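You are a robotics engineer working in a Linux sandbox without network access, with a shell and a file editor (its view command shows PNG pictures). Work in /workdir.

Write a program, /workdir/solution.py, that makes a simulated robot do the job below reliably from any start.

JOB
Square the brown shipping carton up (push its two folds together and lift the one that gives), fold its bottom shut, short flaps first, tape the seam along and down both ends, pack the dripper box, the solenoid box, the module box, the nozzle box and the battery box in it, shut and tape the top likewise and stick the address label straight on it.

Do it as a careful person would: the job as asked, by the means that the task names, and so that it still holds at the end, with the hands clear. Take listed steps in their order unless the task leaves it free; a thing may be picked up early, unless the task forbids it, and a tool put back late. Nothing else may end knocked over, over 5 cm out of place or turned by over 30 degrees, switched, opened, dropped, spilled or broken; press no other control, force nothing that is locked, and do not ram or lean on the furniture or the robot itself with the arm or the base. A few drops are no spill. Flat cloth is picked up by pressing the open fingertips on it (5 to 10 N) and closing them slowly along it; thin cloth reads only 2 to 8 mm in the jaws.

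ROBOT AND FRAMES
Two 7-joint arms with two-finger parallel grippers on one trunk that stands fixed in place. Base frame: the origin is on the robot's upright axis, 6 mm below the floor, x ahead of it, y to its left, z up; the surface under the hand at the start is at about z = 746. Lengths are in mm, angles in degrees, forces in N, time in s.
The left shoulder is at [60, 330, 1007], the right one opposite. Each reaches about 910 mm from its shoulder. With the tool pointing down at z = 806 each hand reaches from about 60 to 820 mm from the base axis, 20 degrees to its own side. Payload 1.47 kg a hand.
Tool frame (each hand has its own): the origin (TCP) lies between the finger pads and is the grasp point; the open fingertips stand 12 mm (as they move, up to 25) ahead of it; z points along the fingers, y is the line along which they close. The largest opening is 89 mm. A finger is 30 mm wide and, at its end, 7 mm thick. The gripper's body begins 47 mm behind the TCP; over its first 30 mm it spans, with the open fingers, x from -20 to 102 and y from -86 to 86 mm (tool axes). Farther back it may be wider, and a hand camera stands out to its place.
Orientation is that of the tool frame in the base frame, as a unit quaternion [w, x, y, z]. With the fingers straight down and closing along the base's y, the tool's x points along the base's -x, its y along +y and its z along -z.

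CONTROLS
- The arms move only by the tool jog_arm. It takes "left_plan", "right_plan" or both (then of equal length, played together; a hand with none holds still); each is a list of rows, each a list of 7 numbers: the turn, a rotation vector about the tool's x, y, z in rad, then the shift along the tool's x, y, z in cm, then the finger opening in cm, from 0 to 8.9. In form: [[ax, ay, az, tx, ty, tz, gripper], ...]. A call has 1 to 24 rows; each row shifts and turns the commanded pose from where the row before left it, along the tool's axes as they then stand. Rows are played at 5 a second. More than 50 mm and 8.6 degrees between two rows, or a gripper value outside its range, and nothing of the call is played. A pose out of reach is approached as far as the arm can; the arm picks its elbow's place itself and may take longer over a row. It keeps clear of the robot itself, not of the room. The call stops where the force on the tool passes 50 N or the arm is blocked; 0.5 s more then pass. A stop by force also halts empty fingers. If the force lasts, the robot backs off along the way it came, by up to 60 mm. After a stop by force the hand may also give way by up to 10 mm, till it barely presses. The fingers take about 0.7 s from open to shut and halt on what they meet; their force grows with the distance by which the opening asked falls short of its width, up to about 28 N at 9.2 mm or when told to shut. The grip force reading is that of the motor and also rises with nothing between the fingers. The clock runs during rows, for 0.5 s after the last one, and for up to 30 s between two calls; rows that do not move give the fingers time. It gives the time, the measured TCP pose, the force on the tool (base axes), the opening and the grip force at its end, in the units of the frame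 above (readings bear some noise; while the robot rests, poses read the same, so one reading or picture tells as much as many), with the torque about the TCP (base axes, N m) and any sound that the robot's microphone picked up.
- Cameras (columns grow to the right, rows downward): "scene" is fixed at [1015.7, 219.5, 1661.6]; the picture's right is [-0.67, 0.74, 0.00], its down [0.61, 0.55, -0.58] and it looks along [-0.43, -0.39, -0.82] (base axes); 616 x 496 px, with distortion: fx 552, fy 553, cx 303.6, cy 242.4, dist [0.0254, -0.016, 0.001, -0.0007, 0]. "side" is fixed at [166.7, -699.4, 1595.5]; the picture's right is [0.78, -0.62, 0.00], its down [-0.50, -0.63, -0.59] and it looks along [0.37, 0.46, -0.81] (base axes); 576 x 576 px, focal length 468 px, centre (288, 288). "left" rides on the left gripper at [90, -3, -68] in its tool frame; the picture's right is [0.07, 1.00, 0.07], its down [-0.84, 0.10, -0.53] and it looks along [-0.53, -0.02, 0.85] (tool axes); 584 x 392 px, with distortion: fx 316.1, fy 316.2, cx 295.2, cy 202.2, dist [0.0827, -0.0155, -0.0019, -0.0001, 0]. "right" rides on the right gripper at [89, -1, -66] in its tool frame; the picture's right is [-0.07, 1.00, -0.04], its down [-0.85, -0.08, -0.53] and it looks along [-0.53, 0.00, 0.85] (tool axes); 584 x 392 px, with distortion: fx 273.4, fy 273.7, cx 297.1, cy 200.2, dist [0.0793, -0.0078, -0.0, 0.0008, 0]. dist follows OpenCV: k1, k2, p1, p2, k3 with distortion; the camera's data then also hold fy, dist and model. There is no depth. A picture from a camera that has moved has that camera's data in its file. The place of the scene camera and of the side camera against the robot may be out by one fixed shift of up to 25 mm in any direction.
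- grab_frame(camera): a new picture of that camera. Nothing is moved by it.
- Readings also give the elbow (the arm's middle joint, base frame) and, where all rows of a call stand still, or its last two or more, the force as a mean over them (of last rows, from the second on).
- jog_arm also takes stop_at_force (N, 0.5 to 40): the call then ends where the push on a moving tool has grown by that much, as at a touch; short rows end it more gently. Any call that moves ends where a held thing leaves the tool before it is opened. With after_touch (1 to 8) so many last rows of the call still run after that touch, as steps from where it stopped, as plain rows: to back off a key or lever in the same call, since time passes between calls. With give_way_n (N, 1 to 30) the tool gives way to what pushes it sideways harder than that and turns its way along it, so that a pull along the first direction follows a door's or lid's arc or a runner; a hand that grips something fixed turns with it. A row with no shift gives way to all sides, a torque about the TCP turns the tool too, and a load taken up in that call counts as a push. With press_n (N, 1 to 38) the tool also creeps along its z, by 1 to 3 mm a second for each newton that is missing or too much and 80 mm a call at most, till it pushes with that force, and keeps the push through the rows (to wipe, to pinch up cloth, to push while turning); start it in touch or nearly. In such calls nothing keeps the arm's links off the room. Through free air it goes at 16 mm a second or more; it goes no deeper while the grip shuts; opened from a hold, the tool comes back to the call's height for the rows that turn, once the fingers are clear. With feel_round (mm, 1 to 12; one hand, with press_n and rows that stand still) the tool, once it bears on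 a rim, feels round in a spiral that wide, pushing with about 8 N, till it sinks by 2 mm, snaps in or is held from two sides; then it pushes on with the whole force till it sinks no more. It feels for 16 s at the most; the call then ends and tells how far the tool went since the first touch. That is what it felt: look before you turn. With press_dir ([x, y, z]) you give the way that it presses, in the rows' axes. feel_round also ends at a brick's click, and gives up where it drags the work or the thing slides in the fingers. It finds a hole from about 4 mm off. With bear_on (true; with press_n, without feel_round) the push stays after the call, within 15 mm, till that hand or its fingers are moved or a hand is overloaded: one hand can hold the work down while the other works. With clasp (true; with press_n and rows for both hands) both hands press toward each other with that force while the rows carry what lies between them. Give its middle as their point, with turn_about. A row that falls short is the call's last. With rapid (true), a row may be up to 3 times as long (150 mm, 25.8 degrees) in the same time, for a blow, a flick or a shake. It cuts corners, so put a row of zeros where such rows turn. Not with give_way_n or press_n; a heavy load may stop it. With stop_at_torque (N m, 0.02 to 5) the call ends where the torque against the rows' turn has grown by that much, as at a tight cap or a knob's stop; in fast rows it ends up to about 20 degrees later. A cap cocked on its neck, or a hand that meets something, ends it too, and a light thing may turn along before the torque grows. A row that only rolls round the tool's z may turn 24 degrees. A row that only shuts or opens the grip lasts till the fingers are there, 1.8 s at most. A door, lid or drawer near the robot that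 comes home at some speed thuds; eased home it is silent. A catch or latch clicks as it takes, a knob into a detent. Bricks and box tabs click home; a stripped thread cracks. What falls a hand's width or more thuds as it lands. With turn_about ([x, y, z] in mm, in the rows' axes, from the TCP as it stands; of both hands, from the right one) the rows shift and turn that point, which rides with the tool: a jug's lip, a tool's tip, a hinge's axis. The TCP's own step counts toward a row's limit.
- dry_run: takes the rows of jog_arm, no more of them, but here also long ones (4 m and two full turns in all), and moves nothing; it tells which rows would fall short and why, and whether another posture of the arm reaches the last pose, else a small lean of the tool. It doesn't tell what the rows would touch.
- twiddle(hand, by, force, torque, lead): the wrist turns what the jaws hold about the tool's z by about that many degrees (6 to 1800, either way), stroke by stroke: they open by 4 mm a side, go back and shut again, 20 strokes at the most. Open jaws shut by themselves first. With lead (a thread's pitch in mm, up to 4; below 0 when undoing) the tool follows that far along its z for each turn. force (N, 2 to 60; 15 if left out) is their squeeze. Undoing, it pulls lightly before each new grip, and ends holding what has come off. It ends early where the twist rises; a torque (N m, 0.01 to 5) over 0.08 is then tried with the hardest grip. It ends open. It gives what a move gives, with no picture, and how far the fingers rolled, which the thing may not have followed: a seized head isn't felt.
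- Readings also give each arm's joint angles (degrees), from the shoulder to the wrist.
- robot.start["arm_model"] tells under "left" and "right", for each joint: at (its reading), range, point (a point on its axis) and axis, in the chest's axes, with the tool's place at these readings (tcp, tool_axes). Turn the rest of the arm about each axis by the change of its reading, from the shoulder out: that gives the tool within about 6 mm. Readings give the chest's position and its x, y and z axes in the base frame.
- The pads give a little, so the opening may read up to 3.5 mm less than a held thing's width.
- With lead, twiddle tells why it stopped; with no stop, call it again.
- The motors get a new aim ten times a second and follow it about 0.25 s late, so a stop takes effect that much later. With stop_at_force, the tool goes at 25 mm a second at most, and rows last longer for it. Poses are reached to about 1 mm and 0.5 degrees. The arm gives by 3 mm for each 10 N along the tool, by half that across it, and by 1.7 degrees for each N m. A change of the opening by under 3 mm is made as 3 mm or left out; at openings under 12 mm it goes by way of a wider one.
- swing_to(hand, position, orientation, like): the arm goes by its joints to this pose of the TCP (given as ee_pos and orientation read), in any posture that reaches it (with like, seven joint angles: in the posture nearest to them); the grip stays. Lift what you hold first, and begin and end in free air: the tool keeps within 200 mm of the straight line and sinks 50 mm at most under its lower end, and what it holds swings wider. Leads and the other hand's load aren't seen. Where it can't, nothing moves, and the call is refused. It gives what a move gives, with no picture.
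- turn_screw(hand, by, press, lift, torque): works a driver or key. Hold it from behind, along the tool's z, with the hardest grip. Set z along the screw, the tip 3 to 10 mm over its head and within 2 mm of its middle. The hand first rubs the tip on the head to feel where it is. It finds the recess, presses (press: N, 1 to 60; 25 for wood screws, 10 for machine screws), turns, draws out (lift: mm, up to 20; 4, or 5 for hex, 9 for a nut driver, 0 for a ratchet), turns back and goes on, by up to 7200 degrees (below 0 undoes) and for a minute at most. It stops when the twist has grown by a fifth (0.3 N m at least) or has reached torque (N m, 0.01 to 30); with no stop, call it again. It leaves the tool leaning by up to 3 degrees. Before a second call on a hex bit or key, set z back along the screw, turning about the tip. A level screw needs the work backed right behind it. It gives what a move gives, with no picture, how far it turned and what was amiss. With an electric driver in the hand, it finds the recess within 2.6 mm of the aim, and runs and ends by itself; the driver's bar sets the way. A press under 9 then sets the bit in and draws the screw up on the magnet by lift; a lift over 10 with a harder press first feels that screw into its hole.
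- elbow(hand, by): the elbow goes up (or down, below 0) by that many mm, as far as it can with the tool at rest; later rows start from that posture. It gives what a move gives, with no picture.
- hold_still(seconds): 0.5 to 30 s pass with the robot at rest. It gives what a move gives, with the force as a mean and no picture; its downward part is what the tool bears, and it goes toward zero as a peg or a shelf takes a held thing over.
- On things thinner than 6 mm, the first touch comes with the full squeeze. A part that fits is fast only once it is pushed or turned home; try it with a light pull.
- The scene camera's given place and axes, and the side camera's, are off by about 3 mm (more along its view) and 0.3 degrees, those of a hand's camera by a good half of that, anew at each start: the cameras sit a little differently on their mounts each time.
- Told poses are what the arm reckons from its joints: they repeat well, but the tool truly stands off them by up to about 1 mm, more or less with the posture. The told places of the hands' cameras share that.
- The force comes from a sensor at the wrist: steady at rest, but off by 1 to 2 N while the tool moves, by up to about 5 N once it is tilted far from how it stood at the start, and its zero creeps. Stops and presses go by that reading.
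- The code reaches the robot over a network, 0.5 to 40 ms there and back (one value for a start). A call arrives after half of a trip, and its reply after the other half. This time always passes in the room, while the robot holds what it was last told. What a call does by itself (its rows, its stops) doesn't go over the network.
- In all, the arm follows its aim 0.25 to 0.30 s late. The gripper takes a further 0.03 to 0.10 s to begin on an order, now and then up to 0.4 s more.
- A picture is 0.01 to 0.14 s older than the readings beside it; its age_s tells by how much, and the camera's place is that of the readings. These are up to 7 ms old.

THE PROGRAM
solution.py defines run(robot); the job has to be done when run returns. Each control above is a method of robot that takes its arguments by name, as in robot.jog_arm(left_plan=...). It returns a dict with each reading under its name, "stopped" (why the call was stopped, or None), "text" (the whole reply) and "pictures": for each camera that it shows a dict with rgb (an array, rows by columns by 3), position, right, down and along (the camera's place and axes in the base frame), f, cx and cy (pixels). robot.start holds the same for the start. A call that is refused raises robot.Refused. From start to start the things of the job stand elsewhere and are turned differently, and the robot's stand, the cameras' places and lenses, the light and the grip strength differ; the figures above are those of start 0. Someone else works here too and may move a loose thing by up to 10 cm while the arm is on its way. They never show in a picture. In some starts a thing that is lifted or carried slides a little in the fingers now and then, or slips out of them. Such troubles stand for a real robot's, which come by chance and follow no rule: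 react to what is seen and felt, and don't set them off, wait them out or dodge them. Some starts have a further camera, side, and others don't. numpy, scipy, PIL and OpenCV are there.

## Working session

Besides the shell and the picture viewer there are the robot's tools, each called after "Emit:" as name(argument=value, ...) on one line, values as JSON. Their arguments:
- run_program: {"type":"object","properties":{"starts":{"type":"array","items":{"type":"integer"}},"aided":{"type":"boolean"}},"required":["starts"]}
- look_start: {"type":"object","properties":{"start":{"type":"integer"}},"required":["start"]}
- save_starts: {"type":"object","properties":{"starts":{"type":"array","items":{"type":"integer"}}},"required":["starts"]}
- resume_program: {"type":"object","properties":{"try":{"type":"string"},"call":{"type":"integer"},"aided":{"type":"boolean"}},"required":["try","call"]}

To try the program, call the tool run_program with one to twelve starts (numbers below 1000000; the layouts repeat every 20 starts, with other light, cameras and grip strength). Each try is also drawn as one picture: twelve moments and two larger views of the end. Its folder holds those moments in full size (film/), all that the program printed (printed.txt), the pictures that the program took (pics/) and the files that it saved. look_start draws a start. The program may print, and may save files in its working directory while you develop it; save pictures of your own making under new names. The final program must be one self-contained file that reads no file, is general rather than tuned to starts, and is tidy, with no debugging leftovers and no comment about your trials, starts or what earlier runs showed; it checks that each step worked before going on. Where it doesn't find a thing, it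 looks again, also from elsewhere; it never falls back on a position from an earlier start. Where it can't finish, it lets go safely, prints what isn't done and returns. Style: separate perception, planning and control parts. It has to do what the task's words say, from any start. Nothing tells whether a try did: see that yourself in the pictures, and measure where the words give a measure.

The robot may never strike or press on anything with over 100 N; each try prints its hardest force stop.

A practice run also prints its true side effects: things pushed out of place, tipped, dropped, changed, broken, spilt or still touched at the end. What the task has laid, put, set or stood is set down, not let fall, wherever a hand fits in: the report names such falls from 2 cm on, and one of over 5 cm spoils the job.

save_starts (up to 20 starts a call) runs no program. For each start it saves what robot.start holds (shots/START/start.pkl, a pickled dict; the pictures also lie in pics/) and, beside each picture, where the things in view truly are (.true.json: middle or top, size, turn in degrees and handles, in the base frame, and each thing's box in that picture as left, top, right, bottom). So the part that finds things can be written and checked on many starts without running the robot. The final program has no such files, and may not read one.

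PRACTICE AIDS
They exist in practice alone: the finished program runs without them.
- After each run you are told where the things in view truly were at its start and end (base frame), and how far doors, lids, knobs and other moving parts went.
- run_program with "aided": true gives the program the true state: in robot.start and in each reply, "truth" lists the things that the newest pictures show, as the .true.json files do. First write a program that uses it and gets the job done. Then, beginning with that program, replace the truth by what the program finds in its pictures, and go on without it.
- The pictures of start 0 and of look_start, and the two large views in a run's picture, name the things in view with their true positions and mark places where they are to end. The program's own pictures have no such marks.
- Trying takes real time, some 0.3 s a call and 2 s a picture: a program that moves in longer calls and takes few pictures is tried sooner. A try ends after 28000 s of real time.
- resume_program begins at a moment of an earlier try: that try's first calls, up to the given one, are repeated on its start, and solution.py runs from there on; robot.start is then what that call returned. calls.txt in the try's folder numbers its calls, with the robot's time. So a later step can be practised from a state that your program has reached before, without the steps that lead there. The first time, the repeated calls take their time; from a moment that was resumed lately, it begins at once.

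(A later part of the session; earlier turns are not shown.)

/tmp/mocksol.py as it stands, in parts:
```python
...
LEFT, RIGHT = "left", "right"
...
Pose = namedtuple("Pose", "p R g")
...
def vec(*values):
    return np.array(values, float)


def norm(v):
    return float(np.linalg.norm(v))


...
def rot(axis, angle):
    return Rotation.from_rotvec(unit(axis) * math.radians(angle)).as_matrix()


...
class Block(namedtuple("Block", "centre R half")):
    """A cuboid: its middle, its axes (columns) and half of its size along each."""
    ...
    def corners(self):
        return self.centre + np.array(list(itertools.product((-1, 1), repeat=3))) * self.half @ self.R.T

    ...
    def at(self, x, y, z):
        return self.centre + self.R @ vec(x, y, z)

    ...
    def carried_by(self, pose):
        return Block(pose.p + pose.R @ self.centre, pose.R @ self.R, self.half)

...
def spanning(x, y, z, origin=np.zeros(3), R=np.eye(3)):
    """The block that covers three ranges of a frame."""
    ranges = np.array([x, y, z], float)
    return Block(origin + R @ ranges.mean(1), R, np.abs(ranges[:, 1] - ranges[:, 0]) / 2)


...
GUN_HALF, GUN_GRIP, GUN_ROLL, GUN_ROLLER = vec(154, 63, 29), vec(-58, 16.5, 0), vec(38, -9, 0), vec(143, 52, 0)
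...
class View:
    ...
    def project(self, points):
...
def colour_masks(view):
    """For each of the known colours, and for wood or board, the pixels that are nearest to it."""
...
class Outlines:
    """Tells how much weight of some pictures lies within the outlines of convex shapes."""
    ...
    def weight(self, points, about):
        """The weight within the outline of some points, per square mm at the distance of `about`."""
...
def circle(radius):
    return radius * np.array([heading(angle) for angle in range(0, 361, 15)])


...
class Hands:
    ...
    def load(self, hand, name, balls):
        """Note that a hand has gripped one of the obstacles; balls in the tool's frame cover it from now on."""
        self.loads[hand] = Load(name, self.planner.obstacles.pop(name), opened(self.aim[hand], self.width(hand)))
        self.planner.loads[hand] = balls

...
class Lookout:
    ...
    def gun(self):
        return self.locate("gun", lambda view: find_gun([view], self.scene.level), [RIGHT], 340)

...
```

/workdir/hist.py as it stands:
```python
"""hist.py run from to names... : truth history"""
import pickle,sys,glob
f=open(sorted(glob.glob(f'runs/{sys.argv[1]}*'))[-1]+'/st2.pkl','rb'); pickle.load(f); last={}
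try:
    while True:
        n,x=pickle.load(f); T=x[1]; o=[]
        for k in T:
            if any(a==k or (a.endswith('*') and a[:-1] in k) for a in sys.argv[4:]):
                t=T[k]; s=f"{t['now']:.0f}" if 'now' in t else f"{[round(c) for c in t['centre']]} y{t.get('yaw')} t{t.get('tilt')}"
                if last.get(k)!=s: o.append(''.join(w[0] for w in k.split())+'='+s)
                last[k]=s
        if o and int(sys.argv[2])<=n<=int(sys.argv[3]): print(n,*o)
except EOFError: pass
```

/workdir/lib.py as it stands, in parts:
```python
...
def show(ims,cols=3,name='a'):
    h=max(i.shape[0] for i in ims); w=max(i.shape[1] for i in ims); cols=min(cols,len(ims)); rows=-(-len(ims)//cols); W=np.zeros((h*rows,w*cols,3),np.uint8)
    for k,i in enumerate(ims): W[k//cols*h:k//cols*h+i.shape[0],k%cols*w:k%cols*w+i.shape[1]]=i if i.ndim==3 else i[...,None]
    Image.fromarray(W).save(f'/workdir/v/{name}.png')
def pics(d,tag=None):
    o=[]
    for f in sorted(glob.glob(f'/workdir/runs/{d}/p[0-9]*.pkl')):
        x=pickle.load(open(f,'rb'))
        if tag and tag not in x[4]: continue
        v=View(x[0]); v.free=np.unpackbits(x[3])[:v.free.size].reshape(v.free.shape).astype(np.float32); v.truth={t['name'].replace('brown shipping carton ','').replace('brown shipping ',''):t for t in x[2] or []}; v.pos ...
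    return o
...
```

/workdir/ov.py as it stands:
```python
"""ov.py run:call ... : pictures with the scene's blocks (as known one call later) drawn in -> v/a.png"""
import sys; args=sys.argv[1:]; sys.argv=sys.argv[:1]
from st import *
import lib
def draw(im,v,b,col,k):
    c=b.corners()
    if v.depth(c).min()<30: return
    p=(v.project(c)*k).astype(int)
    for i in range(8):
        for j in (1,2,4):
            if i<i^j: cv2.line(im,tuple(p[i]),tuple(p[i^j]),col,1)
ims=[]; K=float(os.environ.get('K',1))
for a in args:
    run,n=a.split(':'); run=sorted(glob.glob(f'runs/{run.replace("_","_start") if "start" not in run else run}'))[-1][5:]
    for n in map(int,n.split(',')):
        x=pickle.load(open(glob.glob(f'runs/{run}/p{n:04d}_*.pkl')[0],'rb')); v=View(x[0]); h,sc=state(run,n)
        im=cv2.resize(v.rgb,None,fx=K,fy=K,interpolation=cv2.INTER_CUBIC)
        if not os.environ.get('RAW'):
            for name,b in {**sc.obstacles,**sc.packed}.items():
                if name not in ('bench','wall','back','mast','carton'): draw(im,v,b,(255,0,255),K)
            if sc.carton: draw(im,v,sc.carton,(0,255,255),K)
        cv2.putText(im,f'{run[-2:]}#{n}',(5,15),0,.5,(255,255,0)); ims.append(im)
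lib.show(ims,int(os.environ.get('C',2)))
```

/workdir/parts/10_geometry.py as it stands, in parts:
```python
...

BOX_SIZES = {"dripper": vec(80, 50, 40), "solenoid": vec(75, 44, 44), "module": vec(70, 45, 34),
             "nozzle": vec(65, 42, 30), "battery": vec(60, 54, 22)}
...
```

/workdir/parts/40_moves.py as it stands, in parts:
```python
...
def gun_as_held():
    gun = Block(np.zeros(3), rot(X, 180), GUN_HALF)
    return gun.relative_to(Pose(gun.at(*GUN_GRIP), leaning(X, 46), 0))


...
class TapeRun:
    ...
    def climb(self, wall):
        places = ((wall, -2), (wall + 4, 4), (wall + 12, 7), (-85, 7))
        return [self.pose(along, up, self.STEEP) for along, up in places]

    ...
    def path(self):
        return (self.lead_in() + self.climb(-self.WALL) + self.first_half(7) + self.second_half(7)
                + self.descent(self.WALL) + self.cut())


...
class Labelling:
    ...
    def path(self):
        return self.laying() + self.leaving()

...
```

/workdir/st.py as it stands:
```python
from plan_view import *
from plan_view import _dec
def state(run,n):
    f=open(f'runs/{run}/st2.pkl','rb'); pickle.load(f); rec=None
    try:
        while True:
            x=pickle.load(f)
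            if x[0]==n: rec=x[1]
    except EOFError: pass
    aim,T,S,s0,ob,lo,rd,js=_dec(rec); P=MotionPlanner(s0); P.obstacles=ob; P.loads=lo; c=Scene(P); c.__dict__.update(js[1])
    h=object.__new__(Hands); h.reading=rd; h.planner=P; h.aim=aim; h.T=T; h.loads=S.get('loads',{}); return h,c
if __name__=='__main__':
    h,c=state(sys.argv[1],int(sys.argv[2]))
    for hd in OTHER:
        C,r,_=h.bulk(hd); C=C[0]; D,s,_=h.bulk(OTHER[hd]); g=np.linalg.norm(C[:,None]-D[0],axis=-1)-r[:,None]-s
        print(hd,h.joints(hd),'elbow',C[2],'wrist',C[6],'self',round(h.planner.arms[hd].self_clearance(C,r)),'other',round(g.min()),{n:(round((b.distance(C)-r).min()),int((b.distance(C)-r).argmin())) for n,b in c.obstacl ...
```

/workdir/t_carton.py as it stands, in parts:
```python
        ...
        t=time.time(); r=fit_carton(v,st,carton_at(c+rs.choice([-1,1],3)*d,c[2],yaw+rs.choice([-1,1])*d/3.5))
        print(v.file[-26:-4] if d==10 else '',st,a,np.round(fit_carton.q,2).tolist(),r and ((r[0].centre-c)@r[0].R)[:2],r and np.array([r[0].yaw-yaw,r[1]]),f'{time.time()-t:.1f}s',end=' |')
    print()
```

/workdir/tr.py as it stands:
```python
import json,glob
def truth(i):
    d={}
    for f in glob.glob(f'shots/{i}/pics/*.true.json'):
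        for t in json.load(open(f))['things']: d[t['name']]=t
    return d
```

```bash
cd /workdir && grep pic runs/056_start53/trace.txt | tr '\n' ' '; ls runs/056_start53/film; python3 hist.py 056_start53 45 160 carton 'red*' | cut -c1-100;  python3 hist.py 056_start53 340 460 carton 'red*' | cut -c1-100; RAW=1 C=3 python3 ov.py 056_53:50,148,150,153,93,346
```

```text
#1 pic left #2 pic right #3 t4 jog_a picture._approach | r [ 442.9 -585.3 1106.4] F[ 0.  -0.5  0.1] w88.8  #4 pic right #5 t6 jog_a picture._approach | r [ 429.  -235.  1109.1] F[0.1 0.  0.3] w88.8  #6 pic right #7 t8 jog_a picture._approach | l [ 462.8  229.9 1114.8] F[0.1 0.2 0.1] w88.8  #8 pic left #13 t25 jog_a picture._approach | r [ 550.9 -200.5 1087.9] F[-0.1  0.   0. ] w88.8  #14 t27 jog_a picture._approach | r [ 552.4 -198.9 1085.8] F[-0.2  0.1  0.3] w88.8  #15 pic right #29 t82 jog_a picture._approach | l [ 439.4   18.9 1111.2] F[ 0.2 -0.4  0.1] w88.8  #30 t83 jog_a picture._approach | l [ 440.7   19.8 1110.6] F[ 0.3 -0.4  0.1] w88.8  #31 pic left #49 t118 jog_a picture._approach | r [ 441.  -234.9 1216.2] F[-0.3 -0.5 -0.1] w88.8  #50 pic right #90 t189 jog_a picture._approach | r [ 392.2 -181.8 1120.9] F[-0.3 -0.2 -0.1] w88.8  #91 pic right #92 t192 jog_a picture._approach | r [ 647.  -431.5 1021. ] F[-0.4 -0.5 -0.2] w88.8  #93 pic right #96 pic right #106 pic right #147 t281 jog_a picture._approach | l [ 458.9  -78.8 1122.4] F[ 0.1 -0.6  0.1] w88.8  #148 pic left #149 t284 jog_a picture._approach | l [ 481.6   60.  1032.5] F[ 0.  -0.1  0.1] w88.8  #150 pic left #151 t287 jog_a picture._approach | r [ 504.4 -341.3 1072.9] F[-0.4  0.  -0.1] w88.4  #152 t288 jog_a picture._approach | r [ 502.4 -341.8 1071.7] F[-0.3  0.   0.1] w88.8  #153 pic right #183 t352 jog_a picture._approach | l [ 415.   -94.9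 1120.9] F[-0.2 -0.4 -0.1] w88.8  #184 t353 jog_a picture._approach | l [ 413.5  -93.6 1119.8] F[ 0.1 -0.5  0.2] w88.8  #185 pic left #186 t356 jog_a picture._approach | l [417.4 255.7 987.8] F[-0.3 -0.2 -0.2] w88.8  #187 t357 jog_a picture._approach | l [418.4 254.3 989.3] F[-0.5  0.2 -0.4] w88.8  #188 pic left #192 pic left #203 t389 jog_a picture._approach | l [ 457.4  -78.6 1123. ] F[-0.3 -0.6  0.1] w88.8  #204 t390 jog_a picture._approach | l [ 456.1  -79.8 1123.1] F[-0.2 -0.6  0.2] w88.8  #205 pic left #206 t392 jog_a picture._approach | l [678.1 140.4 990.6] F[-0.2 -1.   0.7] w88.8  #207 t393 jog_a picture._approach | l [678.5 142.6 991.3] F[-0.2 -0.4  0. ] w88.8  #208 pic left #213 pic left #225 t428 jog_a picture._approach | l [ 454.1  -80.5 1124.3] F[-0.1 -0.5  0.3] w88.8  #226 pic left #227 t430 jog_a picture._approach | l [528.8 207.  987.6] F[-0.4 -0.6  0.4] w88.8  #228 pic left #233 pic left #246 t469 jog_a picture._approach | l [ 413.  -173.8 1132.4] F[-0.8 -0.5 -0.6] w88.8  #247 pic left #248 t472 swing picture._approach | l [ 403.  -216.4 1221.6] F[-0.4 -0.6 -0.3] w88.8  #249 t473 swing picture._approach | l [ 430.3 -204.6 1332. ] F[-0.2 -1.3 -0.4] w88.8  #250 t475 swing picture._approach | l [ 484.4 -162.6 1356.3] F[ 0.3 -1.4  0.4] w88.8  #251 t476 swing picture._approach | l [ 545.    20.7 1324.6] F[-0.8 -1.   0.1] w88.8  #252 t478 swing picture._approach | l [ 496.2  235.4 1167. ] F[-0.6 -0.5  0.1] w88.8  #253 t479 swing picture._approach | l [289.1 321.7 985. ] F[-0.8 -0.6 -0.5] w88.8  #254 pic left #262 pic left #278 t525 jog_a picture._approach | l [ 400.3 -135.1 1125.2] F[-0.4 -0.4  0. ] w88.8  #279 t526 jog_a picture._approach | l [ 400.  -133.5 1124.7] F[-0.6 -0.6 -0.2] w88.8  #280 pic left #281 t528 jog_a picture._approach | l [375.3 171.8 980.6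] F[-0.4 -0.4 -0.4] w88.8  #282 pic left #289 pic left #303 t567 jog_a picture._approach | l [ 456.2  -81.5 1124.2] F[-0.3 -0.5  0.3] w88.8  #304 t568 jog_a picture._approach | l [ 456.3  -79.4 1122.6] F[-0.3 -0.5  0.2] w88.8  #305 pic left #343 t637 jog_a picture._approach | r [ 402.3 -221.8 1032. ] F[ 0.  -0.2  0.4] w88.8  #344 pic right #345 t640 jog_a picture._approach | r [ 662.3 -471.2 1020.4] F[ 0.  -0.1  0.1] w88.8  #346 pic right #349 pic right #357 pic right #400 t730 jog_a picture._approach | l [ 452.7  -79.6 1034.1] F[-0.4 -1.3  0. ] w88.8  #401 pic left #402 t733 jog_a picture._approach | l [ 406.1  -96.7 1093.4] F[-0.4 -0.6  0.2] w88.8  #403 t735 jog_a picture._approach | l [ 403.   -99.3 1093.2] F[-0.3 -0.5  0.2] w88.8  #404 pic left #405 t737 jog_a picture._approach | l [ 447.3   -8.2 1058.4] F[-0.2 -0.6  0.5] w88.8  #406 t738 jog_a picture._approach | l [ 450.2   -7.7 1058.6] F[-0.2 -0.7  0.3] w88.8  #407 pic left #408 t740 jog_a picture._approach | l [452.1  77.9 928.2] F[ 0.4 -0.5  0.7] w88.8  #409 pic left #410 t742 jog_a picture._approach | r [ 482.2 -343.1  984.1] F[-0.2  0.3  0.4] w88.4  #411 t743 jog_a picture._approach | r [ 478.4 -344.   982.7] F[-0.2  0.1  0.5] w88.8  #412 pic right #435 t783 jog_a picture._approach | r [ 388.8 -183.9 1032. ] F[0.  0.1 0.4] w88.8  #436 pic right #437 t785 jog_a picture._approach | r [ 645.1 -433.8 1019.4] F[0.1 0.4 0.5] w88.8  #438 t786 jog_a picture._approach | r [ 645.2 -431.3 1020. ] F[-0.1  0.1  0.4] w88.8  #439 pic right #442 pic right #449 pic right #491 t872 jog_a picture._approach | l [ 453.7  -81.9 1033.9] F[ 0.  -0.7  0.3] w88.8  #492 pic left #493 t875 jog_a picture._approach | l [ 443.  -148.2 1110.4] F[-0.2 -0.4  0.3] w88.8  #494 pic left #495 t879 jog_a picture._approach | l [ 488.1  -24.4 1070.6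] F[-0.1 -0.5  0.4] w88.8  #496 pic left #497 t882 jog_a picture._approach | l [488.7  61.6 942.7] F[ 0.3 -0.6  0.8] w88.8  #498 t882 jog_a picture._approach | l [489.8  63.2 943. ] F[ 0.2 -0.5  0.4] w88.8  #499 pic left #500 t885 jog_a picture._approach | r [ 479.7 -344.   984.5] F[ 0.2 -0.3  0.5] w88.8  #501 t885 jog_a picture._approach | r [ 477.4 -344.2  982.2] F[ 0.2 -0.2  0.7] w88.8  #502 pic right #523 t926 jog_a picture._approach | r [ 388.1 -183.6 1033.6] F[ 0.2 -0.2  0.7] w88.8  #524 t927 jog_a picture._approach | r [ 387.4 -184.5 1031.6] F[0.2 0.1 0.5] w88.8  #525 pic right #526 t930 jog_a picture._approach | r [ 646.5 -434.5 1018.5] F[ 0.1 -0.1  0.4] w88.8  #527 t930 jog_a picture._approach | r [ 647.5 -432.8 1020.2] F[0.1 0.2 0.8] w88.8  #528 pic right #532 pic right #540 pic right #582 t1018 jog_a picture._approach | l [ 454.3  -81.8 1034.9] F[ 0.2 -1.   0.6] w88.8  #583 pic left #584 t1020 jog_a picture._approach | l [ 443.  -149.3 1111.1] F[-0.2 -0.7  0.7] w88.8  #585 pic left #586 t1024 jog_a picture._approach | l [ 487.7  -25.3 1071.8] F[ 0.  -0.7  0.7] w88.8  #587 t1024 jog_a picture._approach | l [ 488.6  -24.8 1069.9] F[ 0.1 -1.3  0.4] w88.8  #588 pic left #589 t1027 jog_a picture._approach | l [489.5  61.4 941.9] F[ 0.2 -0.4  0.4] w88.8  #590 pic left #591 t1029 jog_a picture._approach | r [ 477.6 -344.7  983.1] F[-0.1 -0.2  0.6] w88.8  #592 pic right 00_0s.png
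01_40s.png
02_86s.png
03_129s.png
04_184s.png
05_258s.png
06_324s.png
07_447s.png
08_624s.png
09_776s.png
10_912s.png
11_1031s.png
50 c=[391, -180, 885] y-80.0 t90
54 c=[392, -180, 885] y-80.0 t90
60 c=[391, -180, 885] y-80.0 t90
72 c=[390, -181, 885] y-80.0 t90
76 c=[391, -181, 885] y-80.0 t90
81 c=[392, -181, 885] y-80.0 t90
82 c=[391, -181, 885] y-80.0 t90
85 c=[392, -180, 885] y-80.0 t90
90 c=[396, -182, 885] y-79.0 t90
98 rtg=[702, -431, 788] y-25.0 t0
99 rtg=[703, -430, 888] y-25.0 t1
100 rtg=[724, -353, 897] y4.0 t16
101 rtg=[726, -298, 944] y33.0 t29
102 rtg=[712, -277, 1027] y58.0 t43
103 rtg=[677, -307, 1145] y76.0 t61
104 rtg=[522, -384, 1120] y-143.0 t81
105 rtg=[522, -386, 1121] y-137.0 t81
107 rtg=[521, -386, 1121] y-137.0 t81
108 rtg=[523, -337, 1035] y-61.0 t92
109 rtg=[522, -334, 1036] y-61.0 t92
110 rtg=[522, -331, 1037] y-61.0 t92
111 rtg=[521, -328, 1036] y-61.0 t92
112 rtg=[520, -325, 1036] y-61.0 t92
113 rtg=[520, -323, 1037] y-63.0 t92
114 rtg=[520, -322, 1037] y-64.0 t92
115 rtg=[519, -321, 1037] y-64.0 t92
116 rtg=[519, -321, 1037] y-65.0 t92
117 rtg=[519, -319, 1038] y-65.0 t92
120 rtg=[513, -289, 1091] y-57.0 t92
121 rtg=[494, -195, 1091] y-58.0 t92
122 rtg=[494, -195, 1090] y-59.0 t92
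125 rtg=[494, -195, 1090] y-58.0 t92
126 rtg=[494, -195, 1090] y-56.0 t92
127 rtg=[467, -74, 1091] y-75.0 t91
128 rtg=[444, 35, 1053] y-76.0 t91
129 rtg=[444, 34, 1054] y-76.0 t91
130 rtg=[445, 33, 1054] y-77.0 t90
131 rtg=[445, 32, 1055] y-76.0 t90
132 rtg=[445, 31, 1055] y-76.0 t90
134 rtg=[447, 23, 1020] y-77.0 t91
135 rtg=[458, -32, 1132] y-75.0 t91
136 rtg=[506, -264, 1158] y-68.0 t91
137 rtg=[507, -264, 1159] y-68.0 t91
138 rtg=[588, -223, 1071] y77.0 t78
139 rtg=[682, -268, 1040] y39.0 t56
140 rtg=[708, -334, 961] y12.0 t26
141 rtg=[701, -430, 885] y-25.0 t1
142 rtg=[701, -431, 886] y-25.0 t1
143 rtg=[701, -431, 826] y-25.0 t1
144 rtg=[702, -431, 778] y-25.0 t0
145 rtg=[701, -431, 778] y-25.0 t0
148 c=[402, -190, 885] y-76.0 t90
343 c=[571, -150, 796] y-81.0 t90
350 rtg=[701, -432, 778] y-24.0 t0
351 rtg=[702, -433, 786] y-24.0 t4
352 rtg=[703, -433, 881] y-25.0 t9
353 rtg=[675, -389, 985] y8.0 t47
354 rtg=[606, -378, 1066] y27.0 t81
355 rtg=[538, -395, 1086] y38.0 t96
356 rtg=[512, -386, 1029] y-86.0 t90
358 rtg=[512, -386, 1030] y-89.0 t89
359 rtg=[511, -338, 951] y-31.0 t96
360 rtg=[510, -336, 951] y-31.0 t96
361 rtg=[509, -332, 951] y-31.0 t96
362 rtg=[509, -329, 951] y-31.0 t96
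363 rtg=[509, -327, 951] y-33.0 t96
364 rtg=[508, -326, 951] y-35.0 t96
365 rtg=[509, -324, 952] y-39.0 t96
366 rtg=[508, -323, 953] y-40.0 t96
367 rtg=[508, -322, 952] y-41.0 t96
368 rtg=[508, -321, 952] y-42.0 t96
370 rtg=[508, -321, 953] y-43.0 t96
371 rtg=[503, -291, 1002] y-34.0 t96
372 rtg=[488, -197, 1002] y-34.0 t96
373 rtg=[489, -197, 1002] y-31.0 t96
375 rtg=[488, -197, 1002] y-31.0 t96
378 rtg=[468, -74, 1003] y-69.0 t95
379 rtg=[451, 34, 960] y-73.0 t94
380 rtg=[451, 31, 961] y-73.0 t94
381 rtg=[451, 29, 961] y-73.0 t94
382 c=[571, -151, 796] y-81.0 t90 rtg=[451, 28, 961] y-73.0 t94
383 rtg=[451, 27, 961] y-73.0 t94
384 rtg=[451, 26, 960] y-72.0 t94
385 rtg=[452, 25, 961] y-72.0 t94
386 c=[571, -152, 796] y-81.0 t90 rtg=[451, 25, 961] y-72.0 t94
387 rtg=[451, 25, 937] y-72.0 t94
388 rtg=[460, -23, 1042] y-62.0 t96
389 rtg=[499, -265, 1071] y-29.0 t96
390 rtg=[500, -265, 1071] y-29.0 t96
391 rtg=[532, -239, 1028] y73.0 t84
392 rtg=[595, -244, 992] y51.0 t60
393 rtg=[669, -309, 947] y17.0 t31
394 rtg=[703, -432, 880] y-24.0 t10
395 rtg=[703, -433, 881] y-24.0 t9
396 rtg=[704, -432, 821] y-24.0 t9
397 rtg=[703, -433, 778] y-24.0 t0
444 rtg=[704, -433, 787] y-24.0 t4
445 rtg=[705, -433, 882] y-24.0 t10
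446 rtg=[635, -393, 1003] y34.0 t47
447 rtg=[525, -495, 1043] y67.0 t85
448 rtg=[514, -388, 1029] y-88.0 t89
450 rtg=[515, -388, 1029] y-85.0 t90
451 rtg=[513, -340, 951] y-32.0 t96
452 rtg=[512, -338, 951] y-32.0 t96
453 rtg=[512, -334, 952] y-30.0 t96
454 rtg=[512, -331, 951] y-30.0 t96
455 rtg=[511, -328, 951] y-30.0 t96
456 rtg=[510, -326, 951] y-33.0 t96
457 rtg=[510, -325, 951] y-37.0 t96
458 rtg=[510, -324, 952] y-37.0 t96
459 rtg=[510, -323, 952] y-39.0 t96
460 rtg=[510, -322, 952] y-41.0 t96
```

View /workdir/v/a.png

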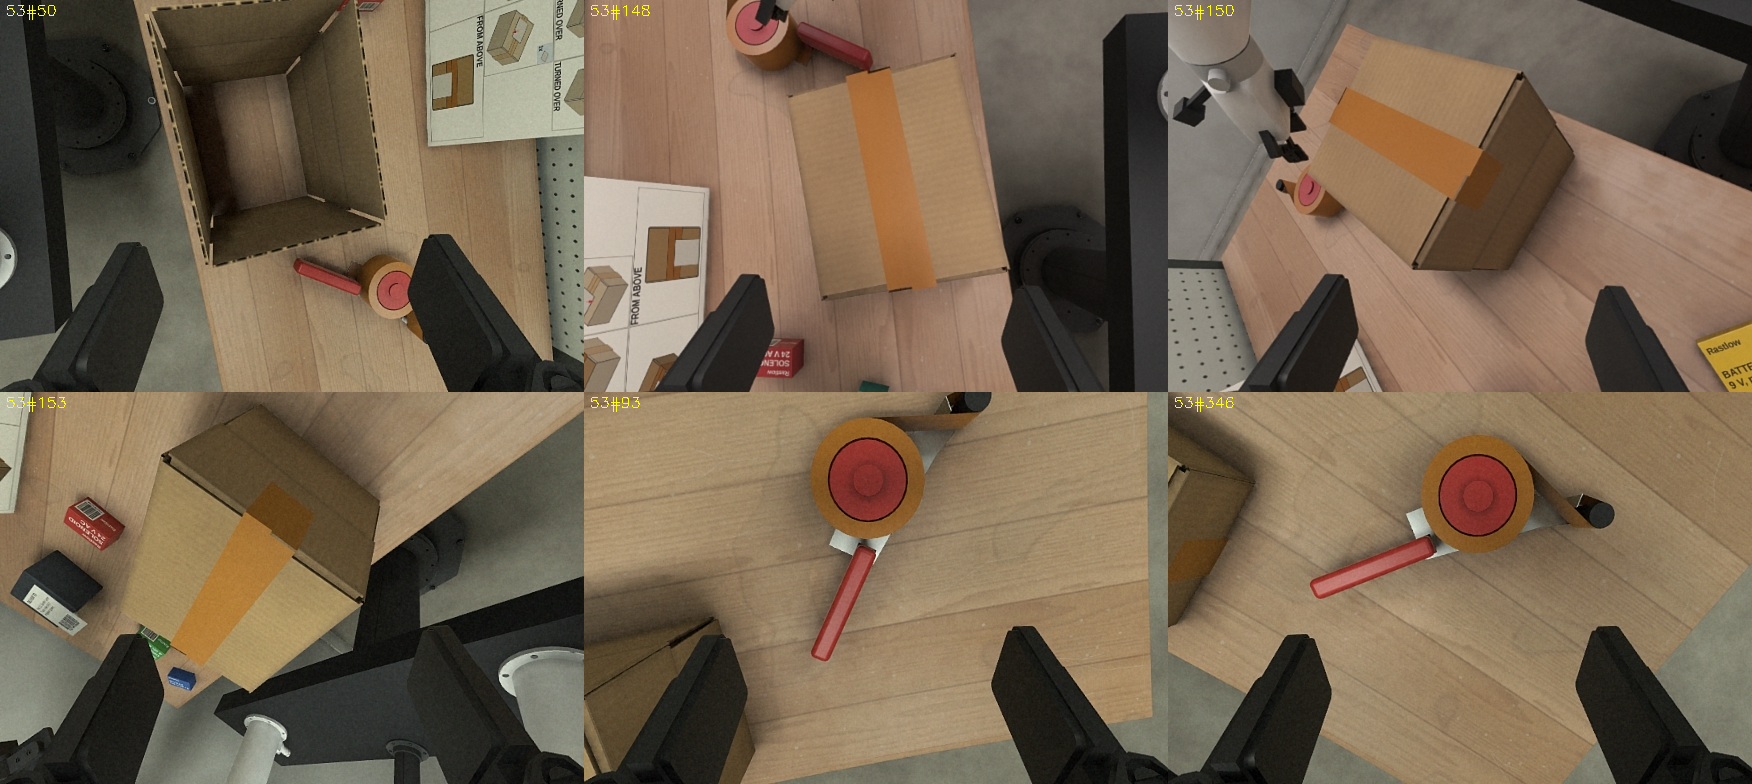

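```bash
cd /workdir
cat > recs.py <<'EOF'
import pickle
from lib import *
def records(run):
    f=open(f'/workdir/runs/{run}/st2.pkl','rb'); pickle.load(f); o={}
    try:
        while True:
            x=pickle.load(f); o[x[0]]=x[1]
    except EOFError: pass
    return o
def rpose(rec,h):
    rd=rec[6]; w,x,y,z=rd[h+'_orientation']; return Pose(vec(*rd[h+'_ee_pos']),Rotation.from_quat([x,y,z,w]).as_matrix(),rd[h+'_width'])
EOF
python3 - <<'EOF'
from recs import *
import os
g=gun_as_held(); print('nominal',g.centre)
for d in sorted(glob.glob('runs/05[1-6]_*')):
    if not os.path.exists(d+'/st2.pkl'): continue
    R=records(d[5:])
    for v in pics(d[5:],'present_gun'):
        n=int(v.file.split('/p')[-1][:4]); rec=R.get(n); t=rec and rec[1].get('red tape gun')
        if 'take_gun' in v.tag: n0=n; continue
        p=rpose(rec,RIGHT); rd=rec[6]; l=R[n0+3]; pl=rpose(l,RIGHT); r0=R[n0][6]
        dF=vec(*l[6]['right_wrist_force'])-r0['right_wrist_force']; dT=vec(*l[6]['right_torque'])-r0['right_torque']
        print(d[5:8],d[-2:],n,'f',round(v.K[0,0]),'cam',(v.position-p.p)@p.R,'lean',round(math.degrees(math.acos(-pl.R[2,2]))),'F',dF[2].round(2),'T',(dT@pl.R[:,1]).round(3),t and (t['size'],(vec(*t['centre'])-p.p)@p.R,l[1]['red tape gun']['tilt']))
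EOF
```

```text
nominal [ 40.3 -16.5  41.7]
051 48 100 f 262 cam [ 85.4  -5.2 -66.2] lean 44 F -4.6 T -0.284 ([307.0, 125.0, 58.0], array([ 40.8, -17.1,  42.5]), 3)
054 42 102 f 287 cam [ 91.7   2.3 -68.5] lean 44 F -4.2 T -0.331 ([307.0, 125.0, 58.0], array([ 41.2, -17.4,  42.5]), 0)
054 45 110 f 261 cam [ 85.9  -2.6 -70.9] lean 44 F -4.6 T -0.24 ([307.0, 125.0, 58.0], array([ 40.3, -17.2,  40.6]), 0)
054 46 120 f 309 cam [ 88.7  -2.9 -65.8] lean 44 F -4.6 T -0.375 ([307.0, 125.0, 58.0], array([ 41.7, -16.7,  43.2]), 3)
054 48 103 f 262 cam [ 85.1  -5.1 -66.3] lean 44 F -4.7 T -0.263 ([307.0, 125.0, 58.0], array([ 41.4, -17. ,  42.3]), 3)
055 42 345 f 287 cam [ 91.2   2.4 -68.6] lean 44 F -4.2 T -0.367 ([307.0, 125.0, 58.0], array([ 40.3, -17.3,  42.1]), 0)
056 50 131 f 271 cam [ 87.    2.6 -66.8] lean 44 F -4.8 T -0.344 ([307.0, 125.0, 58.0], array([ 41.2, -17.6,  41.3]), 0)
056 50 446 f 271 cam [ 87.2   2.6 -67. ] lean 44 F -3.9 T -0.371 ([307.0, 125.0, 58.0], array([ 13.8, -16.8,  76.9]), 0)
056 51 120 f 256 cam [ 85.2  -4.  -66.8] lean 44 F -4.1 T -0.334 ([307.0, 125.0, 58.0], array([ 42.2, -17.4,  44. ]), 3)
056 52 100 f 256 cam [ 90.3  -3.1 -67.2] lean 44 F -4.1 T -0.344 ([307.0, 125.0, 58.0], array([ 42.7, -17.1,  42.8]), 1)
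056 52 418 f 256 cam [ 90.5  -3.6 -67.2] lean 43 F -4.1 T -0.342 ([307.0, 125.0, 58.0], array([ 31.2, -17.3,  53.7]), 2)
056 52 502 f 256 cam [ 90.3  -3.2 -67.3] lean 44 F -4.3 T -0.326 ([307.0, 125.0, 58.0], array([ 42.2, -18.1,  42.1]), 0)
056 53 106 f 312 cam [ 84.5  -1.7 -66.9] lean 36 F -4.2 T -0.33 ([307.0, 125.0, 58.0], array([ 45.9, -18.2,  36.8]), 1)
056 53 357 f 312 cam [ 84.6  -1.6 -66.8] lean 36 F -4.2 T -0.357 ([307.0, 125.0, 58.0], array([ 45.1, -17.3,  41.9]), 9)
056 53 449 f 312 cam [ 85.   -1.9 -66.8] lean 36 F -4.2 T -0.363 ([307.0, 125.0, 58.0], array([ 45.9, -17.9,  41.8]), 10)
056 53 540 f 312 cam [ 84.7  -1.7 -66.7] lean 36 F -4.3 T -0.387 ([307.0, 125.0, 58.0], array([ 45.2, -17.5,  41.5]), 9)
```

```bash
cd /workdir && python3 - <<'EOF'
from recs import *
g=gun_as_held()
for run,a,b in (('056_start50',437,470),('056_start52',407,432)):
    R=records(run); last=None
    for n in range(a,b):
        t=R[n][1]['red tape gun']; p=rpose(R[n],RIGHT); c=((vec(*t['centre'])-p.p)@p.R-g.centre)@g.R; zz=(p.R@g.R)[:,2]
        o=(c.round(),t['tilt']-round(math.degrees(math.acos(-zz[2]))))
        if last is None or norm(o[0]-last[0])>2 or abs(o[1]-last[1])>2: print(run[-2:],n,round(R[n][6]['clock']),o,'tilt',t['tilt'],'w',p.g,R[n][6]['right_grip_force']); last=o
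EOF
./tr 056_50 436 447 | cut -c1-100;  ./tr 056_52 190 196 | cut -c1-100
```

```text
50 437 740 (array([-1.,  1., -4.]), -2) tilt 0 w 55.7 0.0
50 440 743 (array([-1., -0., -2.]), -2) tilt 0 w 22.1 28.0
50 442 746 (array([-8., -2., 67.]), 20) tilt 56 w 22.1 27.9
50 444 751 (array([-8., -2., 66.]), 30) tilt 118 w 22.1 27.8
50 445 752 (array([ 7., -0., 44.]), 7) tilt 97 w 22.1 28.2
50 455 761 (array([ 7., -3., 44.]), 7) tilt 81 w 22.3 27.8
50 466 774 (array([ 7., -3., 44.]), 4) tilt 60 w 22.1 28.0
50 467 777 (array([ 1.,  0., 56.]), 21) tilt 23 w 22.3 28.0
50 469 779 (array([ 8., -0., 37.]), 3) tilt 5 w 22.1 28.0
52 407 732 (array([  7.,   1., 107.]), -2) tilt 0 w 88.8 0.0
52 409 738 (array([ 2.,  0., -2.]), -2) tilt 0 w 55.5 0.1
52 413 742 (array([ 3., -1., 15.]), -1) tilt 2 w 22.0 27.6
52 430 764 (array([ 2., -5., 15.]), 0) tilt 80 w 24.8 28.1
52 431 767 (array([ 2., -0., 15.]), 0) tilt 80 w 22.0 27.2
#436 t735 take_gun._approach | r [ 734.7 -443.6 882.1] F[0.7 2. 0.5] w55.7 
#437 t740 take_gun.move | r [ 734.8 -443.1 772.7] F[0.4 1.9 0.4] w55.7 
#438 pic right
#439 t742 take_gun.grip | r [ 734.5 -443. 773.7] F[0. 0.5 2.1] w22.1 
#440 t743 take_gun.shift | r [ 734.8 -442.9 785.1] F[ 0.7 1.5 -3.4] w22.1 
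#441 t745 take_gun.shift | r [ 734.9 -443.5 884.8] F[ 0.6 1.8 -3.5] w22.1 
#442 t746 swing present_gun._approach | r [ 712.2 -387.1 1008. ] F[ 0.5 1.9 -4.2] w22.1 
#443 t749 swing present_gun._approach | r [ 663.6 -363.7 1089.2] F[ 0.5 1.8 -3.6] w22.1 
#444 t751 swing present_gun._approach | r [ 612.4 -362.4 1120.5] F[ 0.8 1.1 -3.6] w22.1 
#445 t752 swing present_gun._approach | r [ 580.4 -361. 1085.2] F[ 1. 1.1 -3.1] w22.1 
#446 pic right
#447 t753 lay_tape.bear | l [539.3 -79.3 863.7] F[-3.2 4.8 17.6] w57.5 
#190 pic left
#191 t369 lift_box.grip_gently | l [495.8 204.4 775.2] F[0. 0.5 0.6] w51.1 
#192 t370 lift_box.grip_gently | l [495.9 204.4 775.4] F[0.6 0.3 0.8] w50.4 
#193 t371 lift_box.shift | l [495.9 204.6 785.2] F[ 0. 0.5 -0.7] w50.4 
#194 t373 lift_box.shift | l [495.6 204.7 884.9] F[ 0. 0.4 -0.4] w50.4 
#195 t375 bring_in.reach | l [495.6 144.8 990.2] F[-0.1 0.4 0.2] w45.2 {'stopped': 'stopped in row 7
#196 t376 clear_hands.withdraw | l [ 495. 144.7 1004.9] F[-0.2 0.8 -0.1] w45.2 
```

```bash
cd /workdir && cat > t_held.py <<'EOF'
from recs import *
import os,sys
def cases():
    o=[]; g=gun_as_held()
    for d in sorted(glob.glob('runs/05[1-9]_*')+glob.glob('runs/0[6-9]*')):
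        if not os.path.exists(d+'/st2.pkl'): continue
        vs=[v for v in pics(d[5:],'present_gun') if 'take_gun' not in v.tag]; R=vs and records(d[5:])
        for v in vs:
            n=int(v.file.split('/p')[-1][:4]); t=R[n][1].get('red tape gun'); p=rpose(R[n],RIGHT); G=g.carried_by(p)
            if not t: continue
            pitch=t['tilt']-math.degrees(math.acos(-G.R[2,2]))
            v.true=Block(vec(*t['centre']),G.R@rot(Y,-pitch),GUN_HALF); v.nom=G; v.name=f'{d[5:8]}_{d[-2:]}#{n}'; o.append(v)
    return o
def rel(a,G): return np.array([*(a.at(*GUN_ROLLER)-G.at(*GUN_ROLLER))@G.R, math.degrees(math.asin(a.R[:,0]@G.R[:,2]))])
if __name__=='__main__':
    ims=[]; C=cases()
    for v in [C[i] for i in map(int,sys.argv[1:])]:
        im=v.rgb.copy(); gg=v.true
        for r in [GUN_ROLL + circle(radius) + z * Z for radius,z in ((38.5,-25),(54,-25),(54,23))]+[np.array([(-110,6.5,-14),(-23,6.5,-14),(-23,26.5,-14),(-110,26.5,-14)])]:
            cv2.polylines(im,[v.project(gg.centre+r@gg.R.T).astype(np.int32)],False,(0,255,0),1)
        cv2.putText(im,f'{v.name} {rel(v.true,v.nom)}',(5,385),0,.5,(255,255,0)); ims.append(im)
    show(ims,3)
EOF
python3 t_held.py 3 6 7 10 12 13
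```

```text
(no output)
```

View /workdir/v/a.png

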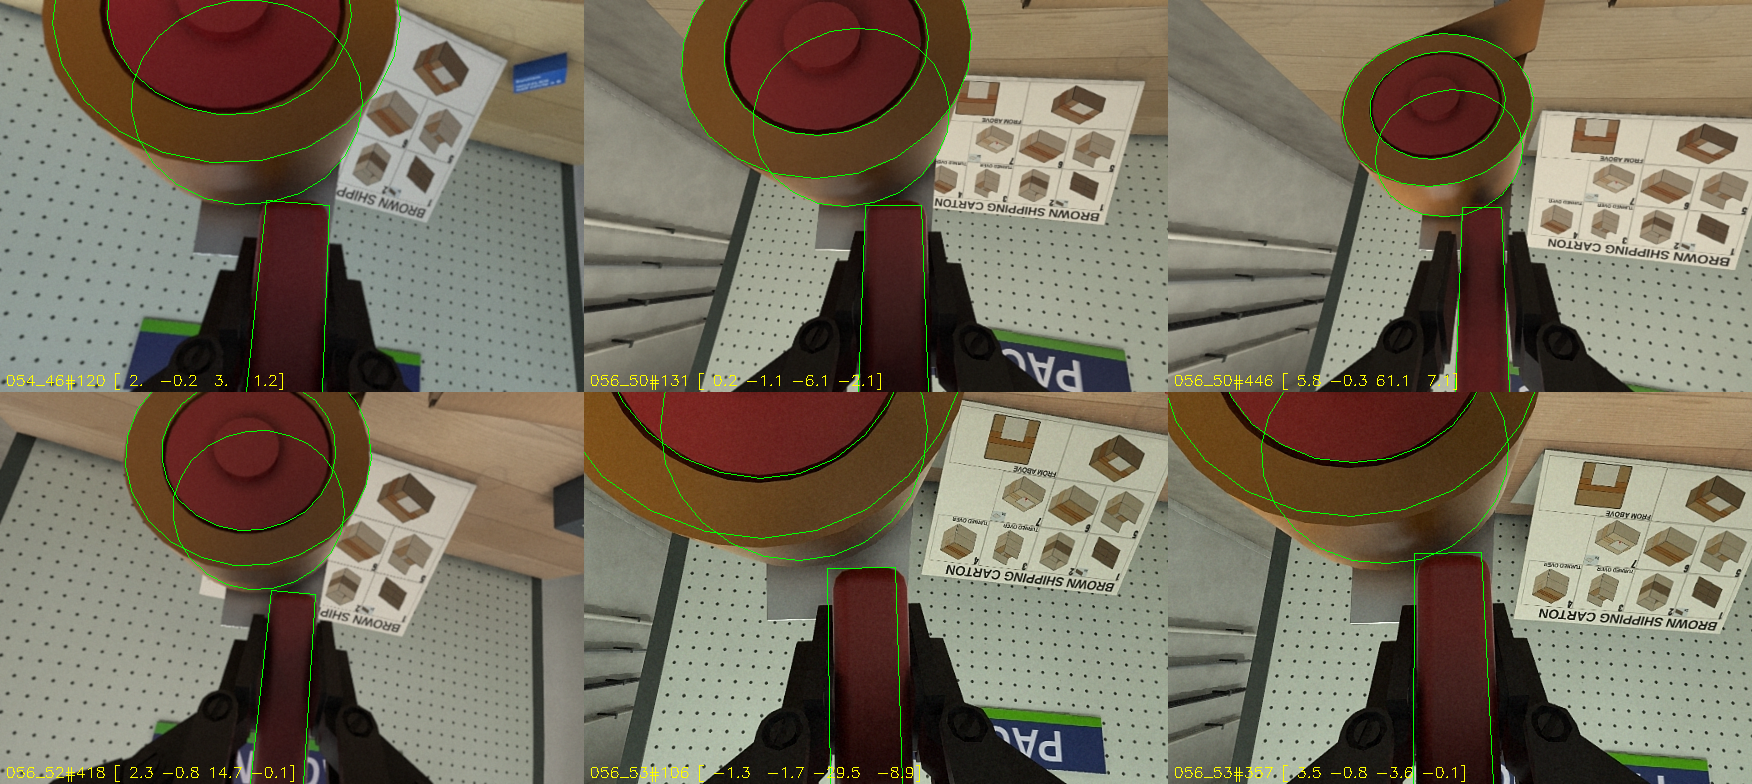

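```bash
cd /workdir && cat > /tmp/h1.py <<'EOF'
import sys; sys.path.insert(0,'/workdir')
from t_held import *
C=cases()
def gun_of(gun,x):
    R = gun.R @ rot(Y, -x[3])
    return Block(gun.at(*(GUN_ROLL + x[:3])) - R @ GUN_ROLL, R, GUN_HALF)
def fitA(v,gun,hub=(37,-27),hd=(-22.5,10.5,-14),roll=(54,-25,23),w=1):
    v.free[:]=1
    m=colour_masks(v); red=Outlines([v],[2.*m['solenoid']-1]); 
    parts=[GUN_ROLL+circle(hub[0])+hub[1]*Z, spanning((-95,hd[0]),(16.5-hd[1],16.5+hd[1]),(hd[2],14)).corners()]
    def score(x):
        g=gun_of(gun,x); return sum(red.weight(g.centre+p@g.R.T,gun.centre) for p in parts)
    s,x=climb(score,[vec(x,0,z,p) for x in (-20,0,20) for z in (-12,0,15,30,50) for p in (-8,0,8)],vec(3,1,3,3))
    s,x=climb(score,[x],vec(2,1,2,2))
    return gun_of(gun,x),x
import time
for v in C:
    t=time.time(); g,x=fitA(v,v.nom); print(v.name,rel(v.true,v.nom),'err',rel(g,v.true),f'{time.time()-t:.1f}')
show([np.dstack([colour_masks(C[i])[k]*255 for k in ('solenoid','tape','wood')]).astype(np.uint8)[::2,::2] for i in (0,3,6,7,8,10,12,13)],4)
EOF
python3 /tmp/h1.py
```

```text
051_48#100 [ 0.9 -0.6  2.9  1.1] err [-2.2  0.9  0.3  0.1] 0.1
054_42#102 [ 1.1 -0.9 -2.3 -0.9] err [  1.1   0.3 -14.9  -5.8] 0.1
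054_45#110 [-0.9 -0.7 -5.7 -2. ] err [ 1.1 -0.8 -1.2 -1.3] 0.1
054_46#120 [ 2.  -0.2  3.   1.2] err [-1.8 -0.8 -4.1 -1.3] 0.1
054_48#103 [ 1.2 -0.5  2.5  1.2] err [-2.4  0.8  1.8  0.4] 0.1
055_42#345 [ 0.3 -0.8  0.4  0.1] err [  0.7   0.4 -14.5  -5.6] 0.1
056_50#131 [ 0.2 -1.1 -6.1 -2.1] err [ 1.   0.2 -1.5 -2. ] 0.1
056_50#446 [ 5.8 -0.3 61.1  7.1] err [-2.7 -0.4  1.7  1.2] 0.1
056_51#120 [ 3.  -0.9  2.4  0.9] err [-2.5  1.5  1.9 -0.1] 0.1
056_52#100 [ 2.4 -0.6 -1.5 -0.2] err [-0.9  0.6 -2.1 -2.2] 0.1
056_52#418 [ 2.3 -0.8 14.7 -0.1] err [-2.4 -0.1  1.5 -0.1] 0.1
056_52#502 [ 1.6 -1.6 -3.3 -0.9] err [-2.7  1.5 -1.8 -1.2] 0.1
056_53#106 [ -1.3  -1.7 -29.5  -8.9] err [-2.5  2.2 -9.8 -2.8] 0.2
056_53#357 [ 3.5 -0.8 -3.6 -0.1] err [-3.9  1.2  4.9  1.5] 0.1
056_53#449 [ 3.9 -1.4 -6.4 -1. ] err [-3.3  1.9  6.5  2.1] 0.1
056_53#540 [ 3.2 -1.  -5.9 -0.9] err [-3.1  1.5 -9.7 -2.9] 0.1
```

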